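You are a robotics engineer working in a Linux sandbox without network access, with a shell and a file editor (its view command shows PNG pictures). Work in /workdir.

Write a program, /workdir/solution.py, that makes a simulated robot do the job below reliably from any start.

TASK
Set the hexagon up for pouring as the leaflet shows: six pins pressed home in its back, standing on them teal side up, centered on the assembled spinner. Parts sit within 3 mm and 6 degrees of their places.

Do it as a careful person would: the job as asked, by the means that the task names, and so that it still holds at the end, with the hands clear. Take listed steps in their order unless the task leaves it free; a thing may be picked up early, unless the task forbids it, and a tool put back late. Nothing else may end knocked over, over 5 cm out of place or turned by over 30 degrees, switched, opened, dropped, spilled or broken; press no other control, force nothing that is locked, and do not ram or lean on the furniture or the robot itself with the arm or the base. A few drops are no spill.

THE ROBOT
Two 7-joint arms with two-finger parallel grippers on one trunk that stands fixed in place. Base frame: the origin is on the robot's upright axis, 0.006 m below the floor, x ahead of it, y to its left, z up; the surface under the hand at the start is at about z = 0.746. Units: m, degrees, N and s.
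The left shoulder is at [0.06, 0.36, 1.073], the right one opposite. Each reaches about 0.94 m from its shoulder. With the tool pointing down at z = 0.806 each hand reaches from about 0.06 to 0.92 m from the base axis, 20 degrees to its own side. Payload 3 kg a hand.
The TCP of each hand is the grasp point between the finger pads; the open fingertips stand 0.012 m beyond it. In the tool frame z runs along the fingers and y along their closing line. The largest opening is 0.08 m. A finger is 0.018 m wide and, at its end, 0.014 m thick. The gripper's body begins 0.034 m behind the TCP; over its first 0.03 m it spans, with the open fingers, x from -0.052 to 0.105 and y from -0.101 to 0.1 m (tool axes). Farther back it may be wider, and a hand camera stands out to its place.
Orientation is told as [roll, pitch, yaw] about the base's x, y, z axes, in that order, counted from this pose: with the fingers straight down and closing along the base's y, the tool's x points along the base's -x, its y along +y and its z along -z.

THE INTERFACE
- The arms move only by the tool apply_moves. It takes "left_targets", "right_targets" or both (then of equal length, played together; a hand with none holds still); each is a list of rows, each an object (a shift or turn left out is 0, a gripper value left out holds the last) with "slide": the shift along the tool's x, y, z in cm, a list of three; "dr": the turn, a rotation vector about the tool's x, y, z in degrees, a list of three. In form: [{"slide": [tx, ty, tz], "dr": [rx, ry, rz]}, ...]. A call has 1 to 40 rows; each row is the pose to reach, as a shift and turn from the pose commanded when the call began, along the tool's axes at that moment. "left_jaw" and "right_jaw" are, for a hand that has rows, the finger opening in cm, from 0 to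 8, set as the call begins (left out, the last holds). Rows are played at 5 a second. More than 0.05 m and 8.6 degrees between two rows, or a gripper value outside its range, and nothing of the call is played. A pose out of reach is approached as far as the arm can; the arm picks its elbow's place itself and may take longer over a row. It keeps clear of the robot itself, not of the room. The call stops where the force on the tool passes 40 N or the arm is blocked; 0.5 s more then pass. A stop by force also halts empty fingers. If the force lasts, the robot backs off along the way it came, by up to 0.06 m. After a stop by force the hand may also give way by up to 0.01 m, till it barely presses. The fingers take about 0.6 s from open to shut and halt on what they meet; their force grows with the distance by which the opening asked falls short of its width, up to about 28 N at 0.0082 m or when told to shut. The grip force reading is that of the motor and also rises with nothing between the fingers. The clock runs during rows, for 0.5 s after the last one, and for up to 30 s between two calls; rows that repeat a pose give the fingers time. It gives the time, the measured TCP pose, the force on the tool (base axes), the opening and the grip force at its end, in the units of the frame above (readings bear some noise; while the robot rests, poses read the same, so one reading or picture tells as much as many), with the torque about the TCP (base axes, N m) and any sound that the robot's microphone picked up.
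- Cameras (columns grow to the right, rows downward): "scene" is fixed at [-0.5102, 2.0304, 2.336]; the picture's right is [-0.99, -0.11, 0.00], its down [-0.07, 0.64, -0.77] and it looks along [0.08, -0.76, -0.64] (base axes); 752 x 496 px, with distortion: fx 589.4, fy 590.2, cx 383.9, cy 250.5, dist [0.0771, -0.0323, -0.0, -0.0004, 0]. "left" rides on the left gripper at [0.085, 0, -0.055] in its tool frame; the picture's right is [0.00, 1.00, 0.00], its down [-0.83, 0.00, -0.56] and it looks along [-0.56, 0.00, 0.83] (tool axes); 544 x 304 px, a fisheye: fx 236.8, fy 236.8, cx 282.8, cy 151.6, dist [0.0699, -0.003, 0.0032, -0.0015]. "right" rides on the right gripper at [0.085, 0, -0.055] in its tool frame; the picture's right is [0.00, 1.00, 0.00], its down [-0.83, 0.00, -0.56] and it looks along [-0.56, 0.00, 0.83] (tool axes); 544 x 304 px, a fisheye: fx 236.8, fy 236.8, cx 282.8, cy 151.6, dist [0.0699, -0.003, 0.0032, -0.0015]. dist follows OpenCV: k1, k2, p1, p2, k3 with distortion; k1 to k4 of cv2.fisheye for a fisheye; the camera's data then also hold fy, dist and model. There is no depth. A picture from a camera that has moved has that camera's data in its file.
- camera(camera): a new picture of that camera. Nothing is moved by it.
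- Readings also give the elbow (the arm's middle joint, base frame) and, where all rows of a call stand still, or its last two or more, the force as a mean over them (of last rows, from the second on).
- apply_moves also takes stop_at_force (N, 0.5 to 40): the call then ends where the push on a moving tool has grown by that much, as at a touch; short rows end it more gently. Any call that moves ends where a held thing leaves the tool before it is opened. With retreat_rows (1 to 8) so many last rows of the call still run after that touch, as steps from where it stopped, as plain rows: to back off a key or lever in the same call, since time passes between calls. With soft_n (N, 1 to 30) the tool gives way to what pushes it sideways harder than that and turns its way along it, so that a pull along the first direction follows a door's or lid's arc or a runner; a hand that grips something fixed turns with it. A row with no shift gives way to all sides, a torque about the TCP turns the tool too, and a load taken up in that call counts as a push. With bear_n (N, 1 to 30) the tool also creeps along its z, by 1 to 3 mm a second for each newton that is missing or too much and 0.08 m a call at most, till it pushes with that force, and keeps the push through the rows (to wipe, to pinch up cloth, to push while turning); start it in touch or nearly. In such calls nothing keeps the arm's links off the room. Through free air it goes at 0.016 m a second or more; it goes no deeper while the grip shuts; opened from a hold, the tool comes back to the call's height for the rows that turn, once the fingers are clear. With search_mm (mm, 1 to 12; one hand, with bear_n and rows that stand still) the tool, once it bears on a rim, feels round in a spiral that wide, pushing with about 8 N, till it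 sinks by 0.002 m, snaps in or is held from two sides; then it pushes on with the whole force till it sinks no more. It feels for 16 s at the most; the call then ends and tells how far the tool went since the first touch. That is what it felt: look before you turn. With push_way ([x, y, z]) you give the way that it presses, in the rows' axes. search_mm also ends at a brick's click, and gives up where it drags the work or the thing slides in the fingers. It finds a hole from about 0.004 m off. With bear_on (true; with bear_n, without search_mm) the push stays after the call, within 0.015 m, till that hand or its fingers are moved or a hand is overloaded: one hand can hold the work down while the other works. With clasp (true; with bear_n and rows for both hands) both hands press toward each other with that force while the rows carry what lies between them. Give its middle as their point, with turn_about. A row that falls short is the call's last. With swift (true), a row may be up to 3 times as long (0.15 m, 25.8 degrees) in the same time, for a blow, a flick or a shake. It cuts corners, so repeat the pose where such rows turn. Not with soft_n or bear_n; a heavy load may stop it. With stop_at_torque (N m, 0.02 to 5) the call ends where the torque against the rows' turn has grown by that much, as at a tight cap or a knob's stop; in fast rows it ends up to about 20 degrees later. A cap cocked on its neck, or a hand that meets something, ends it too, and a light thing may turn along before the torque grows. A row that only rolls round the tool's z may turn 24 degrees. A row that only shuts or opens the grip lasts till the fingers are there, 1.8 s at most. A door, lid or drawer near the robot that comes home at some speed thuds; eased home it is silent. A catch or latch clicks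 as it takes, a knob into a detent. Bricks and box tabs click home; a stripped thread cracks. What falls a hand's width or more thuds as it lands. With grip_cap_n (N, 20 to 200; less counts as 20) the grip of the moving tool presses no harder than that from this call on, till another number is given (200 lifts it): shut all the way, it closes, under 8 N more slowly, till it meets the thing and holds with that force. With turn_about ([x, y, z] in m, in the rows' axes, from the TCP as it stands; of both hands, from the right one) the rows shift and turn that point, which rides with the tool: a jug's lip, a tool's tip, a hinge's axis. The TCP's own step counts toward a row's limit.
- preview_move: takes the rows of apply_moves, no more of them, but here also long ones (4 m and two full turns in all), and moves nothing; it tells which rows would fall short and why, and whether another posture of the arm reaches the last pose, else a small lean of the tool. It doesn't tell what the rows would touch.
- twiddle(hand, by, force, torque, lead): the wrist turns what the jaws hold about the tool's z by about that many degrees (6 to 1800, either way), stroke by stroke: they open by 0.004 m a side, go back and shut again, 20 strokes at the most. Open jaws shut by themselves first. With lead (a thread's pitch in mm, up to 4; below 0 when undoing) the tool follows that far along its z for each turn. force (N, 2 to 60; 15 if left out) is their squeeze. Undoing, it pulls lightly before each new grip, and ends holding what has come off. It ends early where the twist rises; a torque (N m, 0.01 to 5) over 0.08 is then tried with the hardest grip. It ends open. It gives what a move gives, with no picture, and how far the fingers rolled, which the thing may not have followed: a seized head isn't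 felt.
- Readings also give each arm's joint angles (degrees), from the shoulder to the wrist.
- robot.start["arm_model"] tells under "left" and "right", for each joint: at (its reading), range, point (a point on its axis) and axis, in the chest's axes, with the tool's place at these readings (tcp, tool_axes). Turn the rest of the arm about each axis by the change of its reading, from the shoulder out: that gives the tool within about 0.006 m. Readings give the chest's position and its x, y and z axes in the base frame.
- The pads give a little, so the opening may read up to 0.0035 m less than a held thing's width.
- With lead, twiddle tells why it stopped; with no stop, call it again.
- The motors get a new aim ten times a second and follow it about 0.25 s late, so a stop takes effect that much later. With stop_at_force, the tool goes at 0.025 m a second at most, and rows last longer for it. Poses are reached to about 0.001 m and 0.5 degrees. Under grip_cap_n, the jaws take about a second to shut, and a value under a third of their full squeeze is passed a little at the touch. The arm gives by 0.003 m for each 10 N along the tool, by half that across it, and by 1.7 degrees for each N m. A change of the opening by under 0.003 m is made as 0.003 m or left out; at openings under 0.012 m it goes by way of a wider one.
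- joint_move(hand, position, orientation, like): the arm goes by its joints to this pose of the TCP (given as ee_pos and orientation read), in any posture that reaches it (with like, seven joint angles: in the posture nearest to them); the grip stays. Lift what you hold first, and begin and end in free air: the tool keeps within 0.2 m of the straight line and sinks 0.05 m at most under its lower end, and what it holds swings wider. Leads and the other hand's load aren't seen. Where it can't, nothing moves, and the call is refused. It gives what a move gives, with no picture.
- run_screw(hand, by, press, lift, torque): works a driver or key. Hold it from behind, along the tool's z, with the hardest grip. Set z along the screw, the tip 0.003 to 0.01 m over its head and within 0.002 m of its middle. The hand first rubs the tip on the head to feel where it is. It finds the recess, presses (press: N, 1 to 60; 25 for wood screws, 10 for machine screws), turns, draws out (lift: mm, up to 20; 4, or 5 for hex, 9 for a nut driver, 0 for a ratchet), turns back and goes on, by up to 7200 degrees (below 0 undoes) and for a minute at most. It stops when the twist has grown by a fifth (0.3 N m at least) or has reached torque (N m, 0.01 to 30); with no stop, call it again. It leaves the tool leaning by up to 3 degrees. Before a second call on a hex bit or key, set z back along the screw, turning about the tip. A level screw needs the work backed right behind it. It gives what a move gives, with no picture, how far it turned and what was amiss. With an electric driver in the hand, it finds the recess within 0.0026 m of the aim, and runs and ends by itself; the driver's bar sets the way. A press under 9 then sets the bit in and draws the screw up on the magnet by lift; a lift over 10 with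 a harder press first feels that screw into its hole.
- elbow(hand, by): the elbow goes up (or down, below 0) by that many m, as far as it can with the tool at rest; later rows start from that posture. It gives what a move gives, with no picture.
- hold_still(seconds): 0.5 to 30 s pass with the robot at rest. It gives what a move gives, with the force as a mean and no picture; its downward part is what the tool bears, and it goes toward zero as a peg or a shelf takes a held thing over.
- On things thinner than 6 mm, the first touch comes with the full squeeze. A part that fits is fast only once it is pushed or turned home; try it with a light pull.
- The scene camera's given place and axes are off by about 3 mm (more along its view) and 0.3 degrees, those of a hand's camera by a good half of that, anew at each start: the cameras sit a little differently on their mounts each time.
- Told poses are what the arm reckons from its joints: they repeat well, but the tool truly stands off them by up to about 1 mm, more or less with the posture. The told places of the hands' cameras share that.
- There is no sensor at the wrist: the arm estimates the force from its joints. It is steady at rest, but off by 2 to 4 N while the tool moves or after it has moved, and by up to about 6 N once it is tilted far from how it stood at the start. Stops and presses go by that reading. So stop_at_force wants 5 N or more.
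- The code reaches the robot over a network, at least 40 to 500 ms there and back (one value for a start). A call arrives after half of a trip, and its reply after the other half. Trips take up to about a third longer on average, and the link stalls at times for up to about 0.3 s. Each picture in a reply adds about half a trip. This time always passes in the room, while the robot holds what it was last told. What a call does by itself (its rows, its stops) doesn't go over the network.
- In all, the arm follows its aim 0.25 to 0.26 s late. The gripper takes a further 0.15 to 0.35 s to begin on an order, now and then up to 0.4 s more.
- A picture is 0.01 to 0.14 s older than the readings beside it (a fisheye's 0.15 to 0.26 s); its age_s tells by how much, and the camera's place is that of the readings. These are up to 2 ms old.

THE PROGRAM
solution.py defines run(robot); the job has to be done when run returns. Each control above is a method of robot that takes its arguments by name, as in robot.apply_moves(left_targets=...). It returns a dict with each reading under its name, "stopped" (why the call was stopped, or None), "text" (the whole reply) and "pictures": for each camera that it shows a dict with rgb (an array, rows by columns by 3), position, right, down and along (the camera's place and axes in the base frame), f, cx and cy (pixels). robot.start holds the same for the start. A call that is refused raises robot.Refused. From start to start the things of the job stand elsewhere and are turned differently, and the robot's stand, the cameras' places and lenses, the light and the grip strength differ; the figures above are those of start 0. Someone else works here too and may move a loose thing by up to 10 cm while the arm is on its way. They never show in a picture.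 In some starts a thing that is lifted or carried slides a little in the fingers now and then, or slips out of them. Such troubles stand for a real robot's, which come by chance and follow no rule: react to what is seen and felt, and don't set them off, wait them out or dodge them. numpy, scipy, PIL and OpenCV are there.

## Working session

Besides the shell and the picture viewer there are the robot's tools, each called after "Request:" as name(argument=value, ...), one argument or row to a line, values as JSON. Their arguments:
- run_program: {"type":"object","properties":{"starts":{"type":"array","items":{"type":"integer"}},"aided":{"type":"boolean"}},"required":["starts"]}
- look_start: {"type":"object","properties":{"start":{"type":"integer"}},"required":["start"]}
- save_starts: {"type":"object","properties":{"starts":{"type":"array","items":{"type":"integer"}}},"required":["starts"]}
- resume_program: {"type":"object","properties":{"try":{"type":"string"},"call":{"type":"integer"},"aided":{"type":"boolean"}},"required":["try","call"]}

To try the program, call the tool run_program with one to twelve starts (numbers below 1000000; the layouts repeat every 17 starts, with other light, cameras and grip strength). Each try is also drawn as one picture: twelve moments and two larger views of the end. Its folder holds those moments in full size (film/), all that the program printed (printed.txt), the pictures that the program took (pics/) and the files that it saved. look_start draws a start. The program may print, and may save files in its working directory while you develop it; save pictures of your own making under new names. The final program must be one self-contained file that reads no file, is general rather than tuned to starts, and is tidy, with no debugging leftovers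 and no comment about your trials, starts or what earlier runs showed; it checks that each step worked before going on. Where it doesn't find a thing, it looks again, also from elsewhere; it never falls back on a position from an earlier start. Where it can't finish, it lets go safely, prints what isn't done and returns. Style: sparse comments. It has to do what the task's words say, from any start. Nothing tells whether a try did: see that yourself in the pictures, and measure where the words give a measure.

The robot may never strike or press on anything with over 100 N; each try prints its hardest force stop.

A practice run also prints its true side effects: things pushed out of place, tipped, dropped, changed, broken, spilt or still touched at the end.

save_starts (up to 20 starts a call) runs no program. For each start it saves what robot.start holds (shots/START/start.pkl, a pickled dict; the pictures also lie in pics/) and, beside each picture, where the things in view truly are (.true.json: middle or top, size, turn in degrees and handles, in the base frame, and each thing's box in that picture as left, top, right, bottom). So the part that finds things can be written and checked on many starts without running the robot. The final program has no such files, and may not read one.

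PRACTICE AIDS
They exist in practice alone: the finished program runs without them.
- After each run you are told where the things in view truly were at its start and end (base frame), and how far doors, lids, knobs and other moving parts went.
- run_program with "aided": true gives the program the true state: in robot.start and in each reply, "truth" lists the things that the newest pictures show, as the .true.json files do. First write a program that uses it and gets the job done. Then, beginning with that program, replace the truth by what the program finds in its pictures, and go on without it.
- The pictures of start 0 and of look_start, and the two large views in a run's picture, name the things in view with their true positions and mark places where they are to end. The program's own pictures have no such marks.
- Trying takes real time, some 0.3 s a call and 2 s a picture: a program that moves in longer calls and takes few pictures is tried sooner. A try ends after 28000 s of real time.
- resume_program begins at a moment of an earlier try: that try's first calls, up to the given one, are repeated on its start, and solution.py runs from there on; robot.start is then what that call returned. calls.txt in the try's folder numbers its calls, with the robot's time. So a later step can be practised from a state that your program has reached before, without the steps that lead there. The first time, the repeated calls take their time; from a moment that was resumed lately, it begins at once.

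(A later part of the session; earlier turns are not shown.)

```bash
cd /workdir && cat src/c_kit.py src/d_pins.py
```

```text
# ---------------------------------------------------------------- finding the parts
# Sizes are in mm for a kit of scale 1.

APOTHEM, BORDER, RECESS, RECESS_DEEP, THICK, HOLES, STILT = 85.0, 77.8, 60.0, 12.0, 16.3, 83.4, 15.6
PLATTER_R, PLATTER_WALL, PLATTER_RIM, PLATTER_FLOOR = 111.0, 4.0, 7.0, 19.0
FOOT_R, FOOT_RIM, SPINDLE_TOP = 66.8, 6.5, 41.0
DISC_R, DISC_TOP, KNOB_R, KNOB = 57.5, 24.7, 13.3, 17.0
BOARD_HALF, BOARD_THICK = vec(426, 164.5, 0), 8.0
RACK_AT, RACK_HALF = vec(256.8, -121.3, 11.6), vec(116.6, 11.7, 0)
PEG_AT, LEAFLET_FROM, CLOTH_FROM = vec(-149, -101, 21), 188.0, -445.0


def ring(r, n, c=ORIGIN):
    a = np.arange(n) * 360 / n
    return c + r * heading(a), c + r * heading(a - 0.1)


def polygon(corners, n, trim=0.06):
    following = np.roll(corners, -1, 0)
    return joined([segment(a + trim * (b - a), b - trim * (b - a), n) for a, b in zip(corners, following)])


def hexagon(apothem):
    return apothem / np.cos(np.pi / 6) * heading(60 * np.arange(6))


def rectangle(half, c=ORIGIN):
    return c + half * np.array([(1, 1, 0), (-1, 1, 0), (-1, -1, 0), (1, -1, 0)])


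class Shape:
    """Edges in a level plane, so high over the board; plain points have no edge near them."""

    def __init__(self, edges, level, yaws=(0,), plain=(), response=any_edge):
        self.edges, self.level, self.yaws, self.response = joined(edges), level, yaws, response
        self.plain = np.concatenate([p for p, _ in plain]) if plain else np.zeros((0, 3))


SHAPES = {
    "platter": Shape([ring(75.5, 60), ring(91, 60)], PLATTER_FLOOR, plain=[ring(r, 16) for r in (30, 45, 60)],
                     response=dark_line),
    "hexagon": Shape([polygon(hexagon(a), 10) for a in (APOTHEM, BORDER, RECESS)], THICK, range(0, 60, 5),
                     [ring(r, 12) for r in (20, 40)]),
    "face": Shape([polygon(hexagon(APOTHEM), 14)], THICK + STILT, range(0, 60, 5), [ring(r, 16) for r in (20, 45, 70)]),
    "rim": Shape([ring(PLATTER_R, 90)[::-1]], PLATTER_FLOOR + PLATTER_RIM, response=brighter_outside),
    "foot": Shape([ring(FOOT_R, 72)], FOOT_RIM, plain=[ring(r, 20) for r in (42, 54)]),
    "disc": Shape([ring(DISC_R, 72)], DISC_TOP, plain=[ring(r, 20) for r in (36, 46)]),
    "board": Shape([polygon(rectangle(BOARD_HALF), 30, 0.02), polygon(rectangle(RACK_HALF, RACK_AT), 12)], 0,
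                   np.arange(-125, -55, 1.0)),
}


class Part:
    """A shape at a place; share tells how much of its visible edges the pictures bore out."""

    def __init__(self, shape, p, R, scale, share=0.0):
        self.shape, self.p, self.R, self.scale, self.share = shape, np.asarray(p, float), R, scale, share

    def at(self, mm):
        return self.p + np.asarray(mm) @ self.R.T * MM * self.scale

    def local(self, P):
        return (np.asarray(P) - self.p) @ self.R / (MM * self.scale)

    def edges(self):
        return self.at(self.shape.edges[0]), self.at(self.shape.edges[1])

    def in_tool(self, pose):
        return Part(self.shape, (self.p - pose[0]) @ pose[1], pose[1].T @ self.R, self.scale, self.share)

    def in_room(self, pose):
        return Part(self.shape, pose[0] + pose[1] @ self.p, pose[1] @ self.R, self.scale, self.share)

    def turned(self, S, about):
        return Part(self.shape, about + S @ (self.p - about), S @ self.R, self.scale)

    def varied(self, x):
        return Part(self.shape, self.p + x[:3], Rotation.from_rotvec(x[3:6], degrees=True).as_matrix() @ self.R,
                    self.scale + x[6])

    def fitted(self, views, reaches=(5, 3, 2, 2), rise=0.5, tilt=0.05, scale=0.002):
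        """The part where the pictures show it; the doubts are in mm, degrees and parts of 1."""
        x, share = fit_edges(views, lambda x, view: self.varied(x).edges(), np.zeros(7),
                             [10 * MM, 10 * MM, rise * MM, tilt, tilt, 4, scale], reaches, self.shape.response)
        part = self.varied(x)
        part.share = share
        return part


def inside_board(board, P):
    """How far points are from the board's edge, in mm."""
    return (BOARD_HALF - np.abs(board.local(P)))[..., :2].min(-1)


def on_table(board, P):
    """Whether points lie on the table before the leaflet."""
    u, v, _ = np.moveaxis(board.local(P), -1, 0)
    return (np.abs(u) < 560) & (v > -290) & (v < 215)


class Plan:
    """Pictures laid out on a level plane, as the strengths of edges in eight directions."""
    CELL, LOW, HIGH = 2 * MM, vec(0.2, -0.72), vec(1.0, 0.8)

    def __init__(self, views, z):
        grid = np.stack(np.meshgrid(*map(np.arange, self.LOW, self.HIGH, [self.CELL] * 2), z, indexing="ij"), -1)[:, :, 0]
        self.grid, total, weight = grid, 0, 1e-6
        for view in views:
            uv = view.project(grid)
            image = np.log(sample(view.rgb, uv) + 20)
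            gx, gy = cv2.Sobel(image, -1, 0, 1), cv2.Sobel(image, -1, 1, 0)
            xx, xy, yy = [cv2.transform(a * b, np.ones((1, 3))) for a, b in ((gx, gx), (gx, gy), (gy, gy))]
            g = np.sqrt(np.abs([c * c * xx + 2 * c * s * xy + s * s * yy for c, s, _ in heading(np.arange(8) * 22.5).tolist()]))
            w = view.sees(uv, 4) * (0.3 / np.linalg.norm(grid - view.p, axis=2).astype(np.float32)) ** 6
            total, weight = total + w * np.tanh(np.maximum(g - 1.5 * np.roll(g, 4, 0), 0) / 0.6), weight + w
        self.seen = (weight > 2e-3).astype(np.float32)
        self.edges = [cv2.dilate(e * self.seen, np.ones((3, 3), np.uint8)) for e in total / weight]

    def mean(self, maps, points, ways):
        cells = np.round(points[:, :2] / self.CELL).astype(int)
        pad, (h, w) = np.abs(cells).max(), self.seen.shape
        maps, seen = [np.pad(m, pad) for m in maps], np.pad(self.seen, pad)
        total = sum(maps[way][i:i + h, j:j + w] for (i, j), way in zip(cells + pad, ways))
        return total / np.maximum(sum(seen[i:i + h, j:j + w] for i, j in cells + pad), 0.7 * len(cells))

    def search(self, shape, scale, taken=(), board=None):
        """The best place for a shape outside the taken circles, with its score as the share."""
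        bias = np.zeros_like(self.seen)
        if len(shape.plain):
            bias -= self.mean([np.max(self.edges, 0)], shape.plain * MM * scale, [0] * len(shape.plain))
        for c, r in taken:
            bias[np.linalg.norm((self.grid - c)[..., :2], axis=2) < r] = -9
        if board:
            bias[~on_table(board, self.grid)] = -9
        found = []
        for yaw in shape.yaws:
            P, Q = (points[::2] for points in Part(shape, ORIGIN, turn(UP, yaw), scale).edges())
            ways = np.round(np.arctan2(*(Q - P)[:, 1::-1].T) * 8 / np.pi + 4).astype(int) % 8
            score = self.mean(self.edges, P, ways) + bias
            best = np.unravel_index(score.argmax(), score.shape)
            found.append(Part(shape, self.grid[best].copy(), turn(UP, yaw), scale, float(score[best])))
        return max(found, key=lambda part: part.share)


def pad_edges(opening):
    """The black pads' outline as the hand's camera sees it, in the tool's frame."""
    x, y, back, tip = 9.6, 9.2, -4.6, 9.3
    edges = [((x, y, back + 2), (x, y, tip - 2)), ((x, 7, tip), (x, 2, tip)), ((-x, 2, back), (-x, 7, back)),
             ((3 - x, y, back), (x - 2, y, back)), ((-x, 0.7, back + 5), (-x, 0.7, back + 1))]
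    edges = np.array(edges) * MM + vec(0, opening / 2, 0)
    return joined([segment(b, a, 6) for a, b in edges] + [segment(a, b, 6) for a, b in edges * vec(1, -1, 1)])


def seat_camera(views, mount):
    """Shifts the camera's mount until the open pads are drawn where the pictures show them."""
    def model(shift, view):
        view.remount(np.r_[shift, mount[3:]])
        return tuple(view.tool[0] + P @ view.tool[1].T for P in pad_edges(view.opening))

    def contrast(shift):
        uv, ahead = (views[0].project(P) for P in model(shift, views[0]))
        n = unit(ahead - uv)[:, ::-1] * vec(2, -2)
        outside, inside = np.log(sample(views[0].grey, np.stack([uv + n, uv - n])) + 15)
        return np.minimum(outside - inside, 0.7).sum()

    blinds = [v.blind for v in views]
    for v in views:
        v.blind = np.zeros_like(v.blind)
    guess = max(np.mgrid[-6:7, -6:7, -9:10:3].reshape(3, -1).T * MM, key=contrast)
    shift, share = fit_edges(views, model, guess, [10 * MM] * 3, (3, 2, 2), brighter_outside)
    for v, blind in zip(views, blinds):
        v.blind = blind
    return shift if share > 0.5 else mount[:3]


def calibrate(views, part):
    """Finds how a camera sits on its hand, along with the place and size of the part that it shows."""
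    def seen_with(x, view):
        view.remount(np.r_[mount[:3], x[7:]])
        return part.varied(x).edges()

    mount, x = np.zeros(6), np.zeros(10)
    sigma = [10 * MM] * 3 + [0.2, 0.2, 3, 0.05] + [0.003] * 3
    for reaches in ((9, 7, 5, 3), (3, 2), (2, 2)):
        mount[:3] = seat_camera(views, mount)
        x, share = fit_edges(views, seen_with, x, sigma, reaches, part.shape.response)
        mount[3:] = x[7:]
    part = part.varied(x)
    part.share = share
    return mount, part


# ---------------------------------------------------------------- finding pins

HEAD, NEEDLE, PIN_R = 16.0, 8.0, 7.0
PIN_PROFILE = [(0.2, 5.8), (1.2, 6.1), (3.2, 6.1), (4.4, 4.0), (11.7, 4.0), (14.9, 6.4), (15.8, 6.4)]


def distance_table(profile):
    """Signed distance to the head's surface, over the length from its top (-20 to 36) and the radius."""
    grid = np.stack(np.meshgrid(np.arange(-20, 36, 0.1), np.arange(0, 30, 0.1)), -1)
    points = np.array([(0, 0)] + profile + [(profile[-1][0], 0)], float)
    gap = np.inf
        t = np.clip((grid - a) @ (b - a) / norm(b - a) ** 2, 0, 1)
        gap = np.minimum(gap, np.linalg.norm(grid - a - t[..., None] * (b - a), axis=-1))
    inside = grid[..., 1] < np.interp(grid[..., 0], *np.array(profile).T, left=0, right=0)
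    return np.where(inside, -gap, gap).astype(np.float32)


PIN_TABLE = distance_table(PIN_PROFILE)


class Pin:
    """c is the middle of the head and n points along the needle; miss is None until it is measured."""

    def __init__(self, c, n, scale, miss=0.0):
        self.c, self.n, self.scale, self.miss = np.asarray(c, float), unit(n), scale, miss

    def at(self, mm):
        """The point on the axis so far from the head's top."""
        return self.c + self.n * (mm - HEAD / 2) * MM * self.scale

    def extremes(self):
        """Points round both flanges, and the needle's tip."""
        rim = heading(np.arange(0, 360, 30)) @ axes(self.n, vec(0.6, 0.8, 0.1)).T * PIN_R * MM * self.scale
        return np.vstack([self.at(0) + rim, self.at(HEAD) + rim, self.at(HEAD + NEEDLE)])

    def outline(self):
        """Upright cylinders that hold the pin: middle, radius in mm and top."""
        if self.miss is None:
            return [(self.c, 20, self.c[2] + 0.012)]
        top = self.extremes()[:, 2].max()
        return [(self.at(4), 8, top), (self.at(12), 8, top), (self.at(21), 3, top)]

    def silhouette(self, origin, rays, soft, bloat=0.0):
        w = (origin + rays * (rays @ (self.c - origin))[:, None] - self.c) / (MM * self.scale)
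        t = np.arange(-10.5, 10.6, 0.7)
        a = (w @ self.n)[:, None] + (rays @ self.n)[:, None] * t
        r = np.sqrt(np.maximum((w * w).sum(1)[:, None] + t * t - a * a, 0))
        gap = sample(PIN_TABLE, np.stack([a + HEAD / 2 + 20, r], -1) * 10).min(1)
        return 0.5 - 0.5 * np.tanh((gap - bloat) / soft)


def red_above_ground(view, size):
    """How much redder a picture is than the ground around things of up to size pixels."""
    disc = cv2.getStructuringElement(cv2.MORPH_ELLIPSE, (int(size) | 1,) * 2)
    return view.red - cv2.morphologyEx(cv2.blur(view.red, (3, 3)), cv2.MORPH_OPEN, disc)


def red_spots(view, z):
    """Rays to the pin-sized red spots of a picture, for pins at about the height z."""
    lift = red_above_ground(view, np.clip(22 * MM * view.f[0] / (view.p[2] - z), 11, 51))
    count, labels, stats, middles = cv2.connectedComponentsWithStats(((lift > 0.22) & ~view.blind).astype(np.uint8))
    spots = []
    for i in range(1, count):
        place = view.on_plane(middles[i], z)
        area = stats[i, 4] * (norm(place - view.p) / view.f[0] / MM) ** 2
        if 50 < area < 900 and stats[i, 4] > 8 and view.sees(middles[i], 4) and norm(place - view.p) < 0.7 \
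                and lift[labels == i].max() > 0.33 and np.median(view.rgb[labels == i, 0]) > 25:
            spots.append(place)
    return spots


class Patch:
    """The part of a picture around a pin, as rays and how red each is from 0 to 1."""

    def __init__(self, view, c, radius=15 * MM):
        pixel = norm(c - view.p) / view.f[0]
        reach = int(radius / pixel)
        uv = np.mgrid[-reach:reach + 1, -reach:reach + 1].reshape(2, -1).T
        uv = uv[(np.linalg.norm(uv, axis=1) <= reach) & (uv.sum(1) % 2 == 0)] + np.round(view.project(c)).astype(int)
        self.uv = uv[view.sees(uv, 0)]
        red = view.red[self.uv[:, 1], self.uv[:, 0]] if len(self.uv) > 50 else np.zeros(len(self.uv))
        self.shows_pin = len(red) > 50 and np.percentile(red, 95) - np.percentile(red, 35) > 0.3
        if self.shows_pin:
            middle = (np.percentile(red, 95) + np.percentile(red, 35)) / 2
            ground, pin = np.percentile(red[red < middle], 70), np.percentile(red[red > middle], 35)
            # A shiny face is pale, but still rosier than wood or grey.
            rosy = view.rosy[self.uv[:, 1], self.uv[:, 0]]
            rosy = (rosy - max(np.percentile(rosy[red <= ground], 80), -0.05) - 0.12) / 0.12
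            self.share = np.clip(np.maximum((red - ground) / (pin - ground), rosy), 0, 1)
        self.origin, self.rays, self.soft = view.p, view.rays(self.uv), 1.1 * pixel / MM

    def middle(self):
        return unit(self.share ** 2 @ self.rays)

    def errors(self, pin, bloat=0.0):
        return pin.silhouette(self.origin, self.rays, self.soft, bloat) - self.share


def refine_pin(patches, pin, sigma, rounds=8):
    """Fits a pin to its red silhouettes; sigma holds the doubts in its place (x, y, z) and in its direction."""
    side = unit(np.cross(pin.n, UP + vec(1e-3, 2e-3, 0)))
    sigma = np.r_[sigma, 0.2]

    def varied(y):
        x = y * sigma
        return Pin(pin.c + x[:3], pin.n + x[3] * side + x[4] * np.cross(side, pin.n), pin.scale), x[5]

    def errors(y):
        return np.concatenate([p.errors(*varied(y)) for p in patches])

    y = np.zeros(6)
    steps = vec(0.1 * MM, 0.1 * MM, 0.1 * MM, 0.015, 0.015, 0.1) / sigma
    for _ in range(rounds):
        r = errors(y)
        J = np.column_stack([(errors(y + d) - r) / d.sum() for d in np.diag(steps)])
        w = 6 / (1 + (r / 0.5) ** 2)
        dy = np.linalg.solve(J.T @ (J * w[:, None]) + np.eye(6), J.T @ (w * r) + y)
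        y -= dy
        if np.abs(dy / steps).max() < 0.3:
            break
    best = varied(y)[0]
    best.miss = float((errors(y) ** 2).sum() / sum(p.share.sum() for p in patches))
    return best


def needle_shows(views, pin):
    """How clearly a thin line stands out from the ground where the needle would be."""
    total = 0.0
    for view in views:
        along = np.array([pin.at(a) for a in np.arange(HEAD + 2, HEAD + NEEDLE - 1.5, 0.5)])
        across = np.arange(-3, 3.1, 0.5)[:, None, None] * unit(np.cross(pin.n, pin.c - view.p)) * MM
        profile = np.log(sample(view.rgb, view.project(along + across)).mean(1) + 10)
        a, middle, b = profile[:-8], profile[4:-4], profile[8:]
        total += (np.linalg.norm(middle - (a + b) / 2, axis=1) - np.linalg.norm(a - b, axis=1) / 2).max()
    return total / len(views)


def crossing(origins, rays, near, weight=0.02):
    """The point nearest to some lines, drawn a little toward near."""
    across = [np.eye(3) - np.outer(d, d) for d in rays]
    return np.linalg.solve(sum(across) + weight ** 2 * np.eye(3),
                           sum(A @ o for A, o in zip(across, origins)) + weight ** 2 * near)


def find_pin(views, near, scale):
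    """The pin near a point, however it lies, from pictures taken from different places."""
    c = near
    for radius in (20 * MM, 15 * MM, 15 * MM):
        patches = [Patch(v, c, radius) for v in views]
        if not all(p.shows_pin for p in patches):
            return None
        c = crossing([p.origin for p in patches], [p.middle() for p in patches], c)
    ways = [UP, -UP] + [heading(a) + UP * rise for rise in (0, 0.8, -0.8) for a in range(0, 360, 40 if rise else 20)]
    ways.sort(key=lambda n: sum((p.errors(Pin(c, n, scale)) ** 2).sum() for p in patches))
    sigma = [3 * MM] * 3 + [0.5] * 2
    fits = [refine_pin(patches, Pin(c, n, scale), sigma, 5) for n in ways[:3]]
    best = min(fits, key=lambda pin: pin.miss)
    fits = [refine_pin(patches, Pin(best.c, sign * best.n, scale), sigma) for sign in (1, -1)]
    return min(fits, key=lambda pin: pin.miss - 0.1 * needle_shows(views, pin))
```

```bash
cd /workdir && cat src/e_bench.py
```

```text
# ---------------------------------------------------------------- the bench

PARK = {h: (vec(0.4, 0.56 * SIDE[h], 1.05), down(0)) for h in HANDS}
TIERS = {"platter": [(PLATTER_R, 0)],
         "foot": [(FOOT_R + 1, 6), (48, 12), (20, 17), (7, SPINDLE_TOP - FOOT_RIM)],
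         "disc": [(DISC_R + 1, 0), (KNOB_R + 1, KNOB)]}
BAR_WAYS = heading(30 + 60 * np.arange(6))
HOLE_PLACES = HOLES * heading(60 * np.arange(6))


def hand_points(opening):
    """Points on the hand, in the tool's frame, each with the room in mm that it wants beside it."""
    half = opening / MM / 2
    fingers = [(x, side * (half + y * thick), z, 0) for side in (-1, 1) for z, thick in ((12, 14), (-3, 15), (-18, 21))
               for x in (-9, -3, 3, 9) for y in (0, 0.5, 1)]
    body = [(x, y, z, 10) for x in (-18, 18) for y in np.linspace(-95, 95, 10) for z in (-34, -90)]
    rest = [(x, y, z, 15) for x, z in ((-48, -44), (-48, -82), (55, -45), (92, -47), (95, -75)) for y in (-20, 20)]
    wrist = [(55 * x, 55 * y, z, 15) for x, y, _ in heading(np.arange(0, 360, 60)) for z in (-130, -220)]
    points = np.array(fingers + body + rest + wrist)
    return points[:, :3] * MM, points[:, 3]


class Bench:
    """What is known of the work, and safe ways to move and look over it."""

    def __init__(self, robot):
        self.rig = Rig(robot)
        self.parts, self.pins, self.filled, self.failed_grips = {}, [], [False] * 6, []
        self.top, self.scale = 0.748, 1.0
        self.held, self.widths = {h: None for h in HANDS}, {h: 0.0 for h in HANDS}
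        self.surveys = self.setbacks = 0

    # -- room to move

    def solids(self, P, skip=()):
        """For each thing, in mm: how far the points are beside it, and how far over its top."""
        board = self.parts["board"].local(P)
        u, v, h = np.moveaxis(board, -1, 0)
        yield -1e3 + 0 * h, h + BOARD_THICK
        yield (np.abs(board) - BOARD_HALF)[..., :2].max(-1), h
        yield (np.abs(board - RACK_AT) - RACK_HALF)[..., :2].max(-1), h - RACK_AT[2]
        yield np.hypot(u - PEG_AT[0], v - PEG_AT[1]) - 8, h - PEG_AT[2]
        yield np.maximum(LEAFLET_FROM + 0.3 * h - v, np.abs(u) - 300), h - 280
        yield np.maximum(u - CLOTH_FROM + 0.5 * h, -40 - v), h - 125
        for name in set(self.parts) - {"board", *skip}:
            q = self.parts[name].local(P)
            if name == "hexagon":
                out = (q @ BAR_WAYS.T).max(-1)
                yield np.maximum(out - APOTHEM, RECESS - out), q[..., 2]
                yield out - APOTHEM, q[..., 2] + RECESS_DEEP
                for hole in HOLE_PLACES[self.filled]:
                    yield np.linalg.norm((q - hole)[..., :2], axis=-1) - PIN_R, q[..., 2] - HEAD
            if name == "face":
                yield (q @ BAR_WAYS.T).max(-1) - APOTHEM, q[..., 2]
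            radius = np.hypot(q[..., 0], q[..., 1])
            if name == "platter":
                yield np.maximum(radius - PLATTER_R, PLATTER_R - PLATTER_WALL - radius), q[..., 2] - PLATTER_RIM
            for r, top in TIERS.get(name, ()):
                yield radius - r, q[..., 2] - top
        for pin in () if "pins" in skip else self.pins:
            if pin not in skip:
                for c, r, top in pin.outline():
                    yield np.linalg.norm((P - c)[..., :2], axis=-1) / MM - r, (P[..., 2] - top) / MM

    def clearance(self, P, room=0, skip=()):
        """The least gap in mm between a set of points and the things; a gap in height counts threefold."""
        return np.min([np.maximum(beside - room, 3 * over).min(-1) for beside, over in self.solids(P, skip)], 0)

    def hand_clearance(self, poses, opening, skip=()):
        points, room = hand_points(opening)
        return self.clearance(np.array([p + points @ R.T for p, R in poses]), room, skip)

    def ground(self, p):
        """The height of what a thing at p would lie on."""
        gaps = [over for beside, over in self.solids(p, ["pins"]) if beside < 0 < over]
        return p[2] - min(gaps, default=0) * MM * self.scale

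    def open_spot(self):
        """A place on the board that is far from all things and that both hands reach well."""
        places = self.parts["board"].at(np.mgrid[-300:301:15, -120:121:15, 1:2].reshape(3, -1).T)
        room = np.min([np.where(over < 0, beside, 60) for beside, over in self.solids(places)], 0)
        stretch = np.max([np.linalg.norm((places - SHOULDER[h])[:, :2], axis=1) for h in HANDS], 0) / MM
        v = self.parts["board"].local(places)[:, 1]
        score = np.minimum(room, BOARD_HALF[1] - 15 - np.abs(v)).clip(None, 55) + 0.06 * v.clip(None, 20)
        score -= 0.02 * stretch + (stretch - 720).clip(0)
        return at_height(places[score.argmax()], self.top)

    # -- moving

    def follow(self, hand, path, jaw=None):
        stopped = self.rig.play({hand: path}, {hand: jaw})
        if stopped:
            raise Trouble(f"the {hand} hand was stopped: {stopped}")

    def go(self, hand, poses, jaw=None, step=0.04, rest=1, about=ORIGIN, within=2.5 * MM):
        """Moves through poses; if the last is not met within so much, once more from where the hand reads."""
        for _ in range(2):
            path = self.rig.route(hand, poses, step, about)
            self.follow(hand, path + path[-1:] * rest, jaw)
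            p, R = self.rig.pose(hand)
            if max(norm(p - path[-1][0]), angle_between(R, path[-1][1]) * MM) < within:
                return
            self.rig.aim[hand], poses, step, within = (p, R), poses[-1:], 0.005, np.inf

    def step_by(self, hand, d, **options):
        p, R = self.rig.aim[hand]
        self.go(hand, [(p + d, R)], **options)

    def go_exactly(self, hand, p, R, **options):
        self.go(hand, [(p, R)], within=0.4 * MM, **options)

    def fly(self, hand, p, R, jaw=None, under=0.015, rest=1):
        """Goes to a pose by the lowest clear way; the load may reach so far under the hand."""
        p0, R0 = self.rig.aim[hand]
        for height in (0, 0.07, 0.11, 0.16, 0.22):
            z = self.top + height
            rise, over = (at_height(p0, max(p0[2], z)), R0), (at_height(p, max(p[2], z)), R)
            way = [(q - UP * under, Q) for q, Q in self.rig.line(hand, *over, 0.025, rise)]
            if self.hand_clearance(way, max(self.rig.opening(hand), jaw or 0)).min() > 20:
                break
        self.go(hand, [rise] * bool(z > p0[2]) + [over] + [(p, R)] * bool(z > p[2]), jaw, rest=rest)

    def park(self, hand):
        """Takes a hand up and out of the way. An arm at the end of a joint may get free by leaning the tool."""
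        rig, home = self.rig, PARK[hand][0]
        for lean in (0, 30, -60):
            p, R = rig.aim[hand]
            R = turn(np.cross(p - SHOULDER[hand], UP), lean) @ R
            up = eased(hand, at_height(p, max(p[2], self.top + 0.19)), R), R
            stopped = norm(p - home) > 0.02 and rig.play({hand: rig.route(hand, [up, PARK[hand]])})
            if (stopped or rig.wound_up(hand)) and rig.pose(hand)[0][2] > self.top + 0.18:
                rig.unwind(hand, home)
            if norm(rig.pose(hand)[0] - home) < 0.03:
                return
        raise Trouble(f"the {hand} hand can't get out of the way")

    def work_with(self, hand):
        self.park(other(hand))

    def lower(self, hand, p, force=8):
        """Goes gently to p or until the hand touches something; returns how far short it ended."""
        self.rig.move(hand, p, step=0.005, stop_at_force=force)
        return norm(self.rig.pose(hand)[0] - p)

    def ease(self, hand):
        """Takes the push off a hand without moving it."""
        self.rig.move(hand, *self.rig.pose(hand), step=0.005)

    def best_pose(self, hand, poses, opening, skip=(), costs=0.0, enough=4.5):
        """Of poses to work in, the one in reach with the most room less its cost: (pose, score)."""
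        room = self.hand_clearance(poses, opening, skip)
        failures = vec(*(sum(norm(p - q) < 0.004 and angle_between(R, Q) < 10 for q, Q in self.failed_grips) for p, R in poses))
        fit = (room > 1.2) & (failures < 2) & [in_reach(hand, p, R) and in_reach(hand, p + 0.05 * UP, R) for p, R in poses]
        strain = np.array([100 * apart(p, eased(hand, p + 0.05 * UP, R)) for p, R in poses])
        score = np.where(fit, np.minimum(room, enough) - costs - strain - 3 * failures, -np.inf)
        return (poses[score.argmax()] if any(fit) else None), score.max()

    def pick(self, hand, pose, opening, widths, depth=0.016, name=None, squeeze=0.0):
        """Comes down on a thing and shuts the jaws, which have to end between two widths."""
        p, R = pose
        before = p - depth * R[:, 2]
        self.work_with(hand)
        self.failed_grips.append(pose)
        self.fly(hand, before + 0.02 * UP, R, opening, under=0.005, rest=2 * bool(name))
        if name:
            seen = self.parts[name].fitted([self.rig.look(hand)], (6, 4, 3, 2))
            log("last look", name, np.round((seen.p - self.parts[name].p) / MM, 1), round(seen.share, 2))
            if seen.share < 0.5 or apart(seen.p, self.parts[name].p) > 2.5 * MM:
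                raise Trouble(f"the {name} has moved")
        self.go_exactly(hand, before, R, step=0.012)
        if self.lower(hand, p) > 3 * MM:
            raise Trouble("something is in the way of the fingers")
        if not widths[0] <= self.shut(hand, lambda: self.put_down(hand, pose), squeeze) <= widths[1]:
            raise Trouble("the fingers did not get a proper hold")
        self.failed_grips.pop()

    def shut(self, hand, put_back, squeeze=0.0):
        """Grips; put_back is the way to be rid of the load should something go wrong."""
        self.held[hand], self.widths[hand] = put_back, self.rig.grip(hand, squeeze)
        log("gripped", hand, self.widths[hand])
        return self.widths[hand]

    def holds(self, hand):
        wide = self.rig.opening(hand) > 0.7 * self.widths[hand] - 0.6 * MM
        return self.held[hand] is not None and wide and self.rig.squeeze(hand) > 6

    def release(self, hand, opening):
        self.ease(hand)
        self.rig.grip(hand, opening, rows=4)
        self.held[hand] = None

    def put_down(self, hand, pose, under=0.03):
        p, R = pose
        if apart(self.rig.aim[hand][0], p) > 0.004 or angle_between(self.rig.aim[hand][1], R) > 4:
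            self.fly(hand, p + UP * 0.02, R, under=under, rest=0)
        self.lower(hand, p, force=6)
        self.release(hand, min(0.08, max(0.012, self.rig.opening(hand) + 0.018)))
        self.step_by(hand, UP * 0.04, step=0.02, rest=0)

    def let_go(self, hand, right_here):
        self.ease(hand)
        (p, R), put_back = self.rig.aim[hand], self.held[hand]
        if self.holds(hand):
            self.put_down(hand, (at_height(p, self.top), R)) if right_here else put_back()
        self.held[hand] = None
        p, R = self.rig.aim[hand]
        if put_back and not all(self.filled):
            self.expect_pin(p)
        if p[2] < self.top + 0.12 or apart(p, self.rig.aim[other(hand)][0]) < 0.25:
            self.rig.move(hand, p - 0.04 * R[:, 2], step=0.02, rest=0)
        self.park(hand)

    def clear_hands(self):
        """Puts back what the hands hold, and takes them out of the way."""
        busy = sorted(HANDS, key=self.holds)
        for attempt in range(4):
            for hand in list(busy):
                with suppress(Trouble, self.rig.robot.Refused):
                    self.let_go(hand, right_here=attempt > 1)
                    busy.remove(hand)

    # -- looking

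    def look_from(self, hand, p, R, jaw=0.08):
        """Takes a picture from a pose, or from one nearer to the shoulder if that is out of reach or too tight."""
        self.work_with(hand)
        jaw = None if self.held[hand] else jaw
        for _ in range(30):
            p = eased(hand, p, R)
            if abs(wrist_turn(hand, p, R)) > 150:
                R = turn(UP, -10 * np.sign(wrist_turn(hand, p, R))) @ R
            elif self.hand_clearance([(p, R)], 0.08)[0] < 20:
                p = p + 0.012 * unit(at_height(SHOULDER[hand] - p, 0)) + 0.005 * UP
            else:
                break
        self.fly(hand, p, R, jaw, under=0, rest=2)
        return self.rig.look(hand)

    def look_at(self, hand, c, distance=0.22, turns=(35, -35), slant=14):
        """Pictures of a place with the hand turned in these ways, or more so where the arm is too short."""
        views = []
        for a in turns:
            yaws = bearing(c - SHOULDER[hand]) + SIDE[hand] * np.copysign(np.maximum(abs(a), (0, 60, 85)), a)
            poses = [eye(c, distance, yaw, slant) for yaw in yaws]
            views.append(self.look_from(hand, *min(poses, key=lambda pose: max(span(hand, *pose), 0.69))))
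        return views

    def overview(self):
        """Pictures of the whole table from both hands, from a little elsewhere each time."""
        shift = vec(0.04, 0.05, 0) * (0, 1, -1)[self.surveys % 3]
        self.surveys += 1
        views = []
        for x, slant in ((0.42, 0), (0.66, 8)):
            poses = {h: eye(vec(x, 0.3 * SIDE[h], self.top) + shift, 0.42, 0, slant) for h in HANDS}
            paths = {h: self.rig.line(h, *poses[h]) + [poses[h]] * 2 for h in HANDS}
            if self.rig.play(paths, {h: None if self.held[h] else 0.08 for h in HANDS}):
                raise Trouble("the hands were stopped on their way to look")
            views += [self.rig.look(h) for h in HANDS]
        return views

    def search(self, name, views, taken=(), **doubts):
        shape = SHAPES[name]
        guess = Plan(views, self.top + shape.level * MM * self.scale).search(shape, self.scale, taken)
        part = guess.fitted(views, **doubts)
        return part if guess.share > 0.4 and part.share > 0.4 else None

    def find_parts(self, views, rise):
        taken = []
        for name, r in (("board", 0), ("platter", 0.11), ("hexagon", 0.1), ("disc", 0.07), ("foot", 0.07)):
            part = self.search(name, views, taken=taken, rise=rise)
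            if part is None:
                raise Trouble(f"the {name} is not to be seen")
            self.parts[name] = part
            taken.append((part.p, r))

    def survey(self):
        """Finds the kit, its size and the board's height, and how the cameras sit."""
        for hand in HANDS:
            self.step_by(hand, UP * max(0.0, 0.98 - self.rig.aim[hand][0][2]), rest=0)
        views = self.overview()
        plans = [Plan(views, z) for z in (0.752, 0.761, 0.77, 0.779)]
        guesses = [plan.search(SHAPES["platter"], k) for plan in plans for k in (0.93, 0.97, 1.01, 1.05)]
        platter = max(guesses, key=lambda part: part.share).fitted(views, (5, 4, 3, 2, 2), rise=10, scale=0.05)
        self.top, self.scale = platter.at([0, 0, -PLATTER_FLOOR])[2], platter.scale
        self.find_parts(views, rise=2)
        found = []
        for hand, name in (("left", "platter"), ("right", "hexagon")):
            for _ in range(3):
                c = self.parts[name].p
                close = self.look_at(hand, c, 0.22, (80, 0, -80, -160), 24)
                part = self.search(name, close, rise=3) or self.parts[name]
                self.rig.mount[hand], part = calibrate(close, part)
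                if part.share > 0.6 and apart(part.p, c) < 0.05:
                    break
                self.parts[name] = part
            else:
                raise Trouble(f"the {name} can't be measured")
            found.append((part.at([0, 0, -part.shape.level])[2], part.scale))
        self.top, self.scale = np.mean(found, 0)
        for view in views:
            view.remount(self.rig.mount[view.hand])
        self.find_parts(views, rise=0.01)
        self.note_spots(views + close)

    def teal_middle(self, views):
        """The middle of a large teal patch on the table, or None."""
        grid = self.parts["board"].at(np.mgrid[-560:561:8, -290:260:8, 50:51].reshape(3, -1).T)
        patches = []
        for view in views:
            uv, solid = view.project(grid), cv2.erode(view.teal.astype(np.uint8), np.ones((19, 19), np.uint8))
            patches.append(grid[view.sees(uv) & (sample(solid, uv[None])[0] > 0)])
        points = max(patches, key=len)
        log("teal", [len(p) for p in patches])
        return middle_of_most(points) if len(points) > 60 else None

    def guesses(self, name, views):
        known = self.parts[name]
        if name == "face":
            c = self.teal_middle(views)
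            return [] if c is None else [Part(known.shape, c, turn(UP, a), self.scale) for a in (0, 15, 30, 45)]
        taken = [(part.p, 0.04) for key, part in self.parts.items()
                 if {key, name} == {"foot", "disc"} and apart(part.p, known.p) > 0.03]
        heights = [*(self.top + known.shape.level * MM * self.scale + vec(-0.012, 0, 0.015, 0.03, 0.05)), known.p[2]]
        found = [Plan(views, z).search(known.shape, self.scale, taken, self.parts["board"]) for z in heights]
        spun = [Part(known.shape, known.p, turn(UP, a), self.scale) for a in known.shape.yaws[::3]]
        return [max(found, key=lambda part: part.share)] + spun

    def hunt(self, name, views):
        """Looks for a part that has gone from its place and may lie higher, lower or aslant."""
        guesses = self.guesses(name, views)
        if not guesses:
            return None
        best = guesses[0].fitted(views)
        leans = [np.eye(3)] + [turn(heading(a), lean) for lean in (12, 28) for a in range(0, 360, 45)]
        for S, guess in product(leans, guesses):
            if best.share > 0.85:
                break
            fit = guess.turned(S, guess.p).fitted(views, (14, 12, 9, 6, 4, 3, 2), rise=12, tilt=8)
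            best = fit if fit.share > best.share + 0.08 else best
        log("hunt", name, round(guesses[0].share, 2), round(best.share, 2), best.p, round(tilt_of(best.R[:, 2]), 1))
        return best if best.share > 0.4 else None

    def refind(self, name, hand, slant=14, **doubts):
        """Measures a part from close by; looks farther if it is not where it was."""
        known = first = self.parts[name]
        for attempt in range(4):
            views = self.look_at(hand, known.p, turns=(35, -35) if attempt < 2 else (70, 0, -70), slant=slant)
            part = known.fitted(views, **doubts)
            log("refind", name, np.round((part.p - known.p) / MM, 1), round(tilt_of(part.R[:, 2]), 1), round(part.share, 2))
            found = None if part.share > 0.85 else self.hunt(name, views)
            if found and found.share > part.share:
                part = found.fitted(views, **doubts)
            if part.share > 0.65 and apart(part.p, known.p) < 0.03:
                self.parts[name] = part
                return part, views
            if attempt or part.share < 0.65:
                self.park(hand)
                found = self.hunt(name, self.overview()) or found
            self.parts[name] = known = found or first
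            if tilt_of(known.R[:, 2]) > 2 or abs(known.p[2] - first.p[2]) > 2 * MM:
                doubts = dict(rise=5, tilt=4)
        self.parts[name] = first
        raise Trouble(f"the {name} can't be found")

    def expect_pin(self, p):
        self.pins.insert(0, Pin(at_height(p, self.top + PIN_R * MM), UP, self.scale, miss=None))

    def note_spots(self, views, reach=np.inf, near=ORIGIN):
        """Lists red spots that no known pin accounts for as pins to be looked at."""
        board, panel = self.parts["board"], self.parts["hexagon"]
        for view in sorted(views, key=lambda v: v.p[2]):
            known = [pin.c for pin in self.pins] + list(panel.at(HOLE_PLACES[self.filled] + UP * HEAD / 2))
            for c in red_spots(view, self.top + 0.009):
                ray = unit(c - view.p)
                new = all(norm(np.cross(k - view.p, ray)) > 0.016 for k in known)
                if new and on_table(board, c) and apart(c, near) < reach:
                    self.pins.append(Pin(c, UP, self.scale, miss=None))
```

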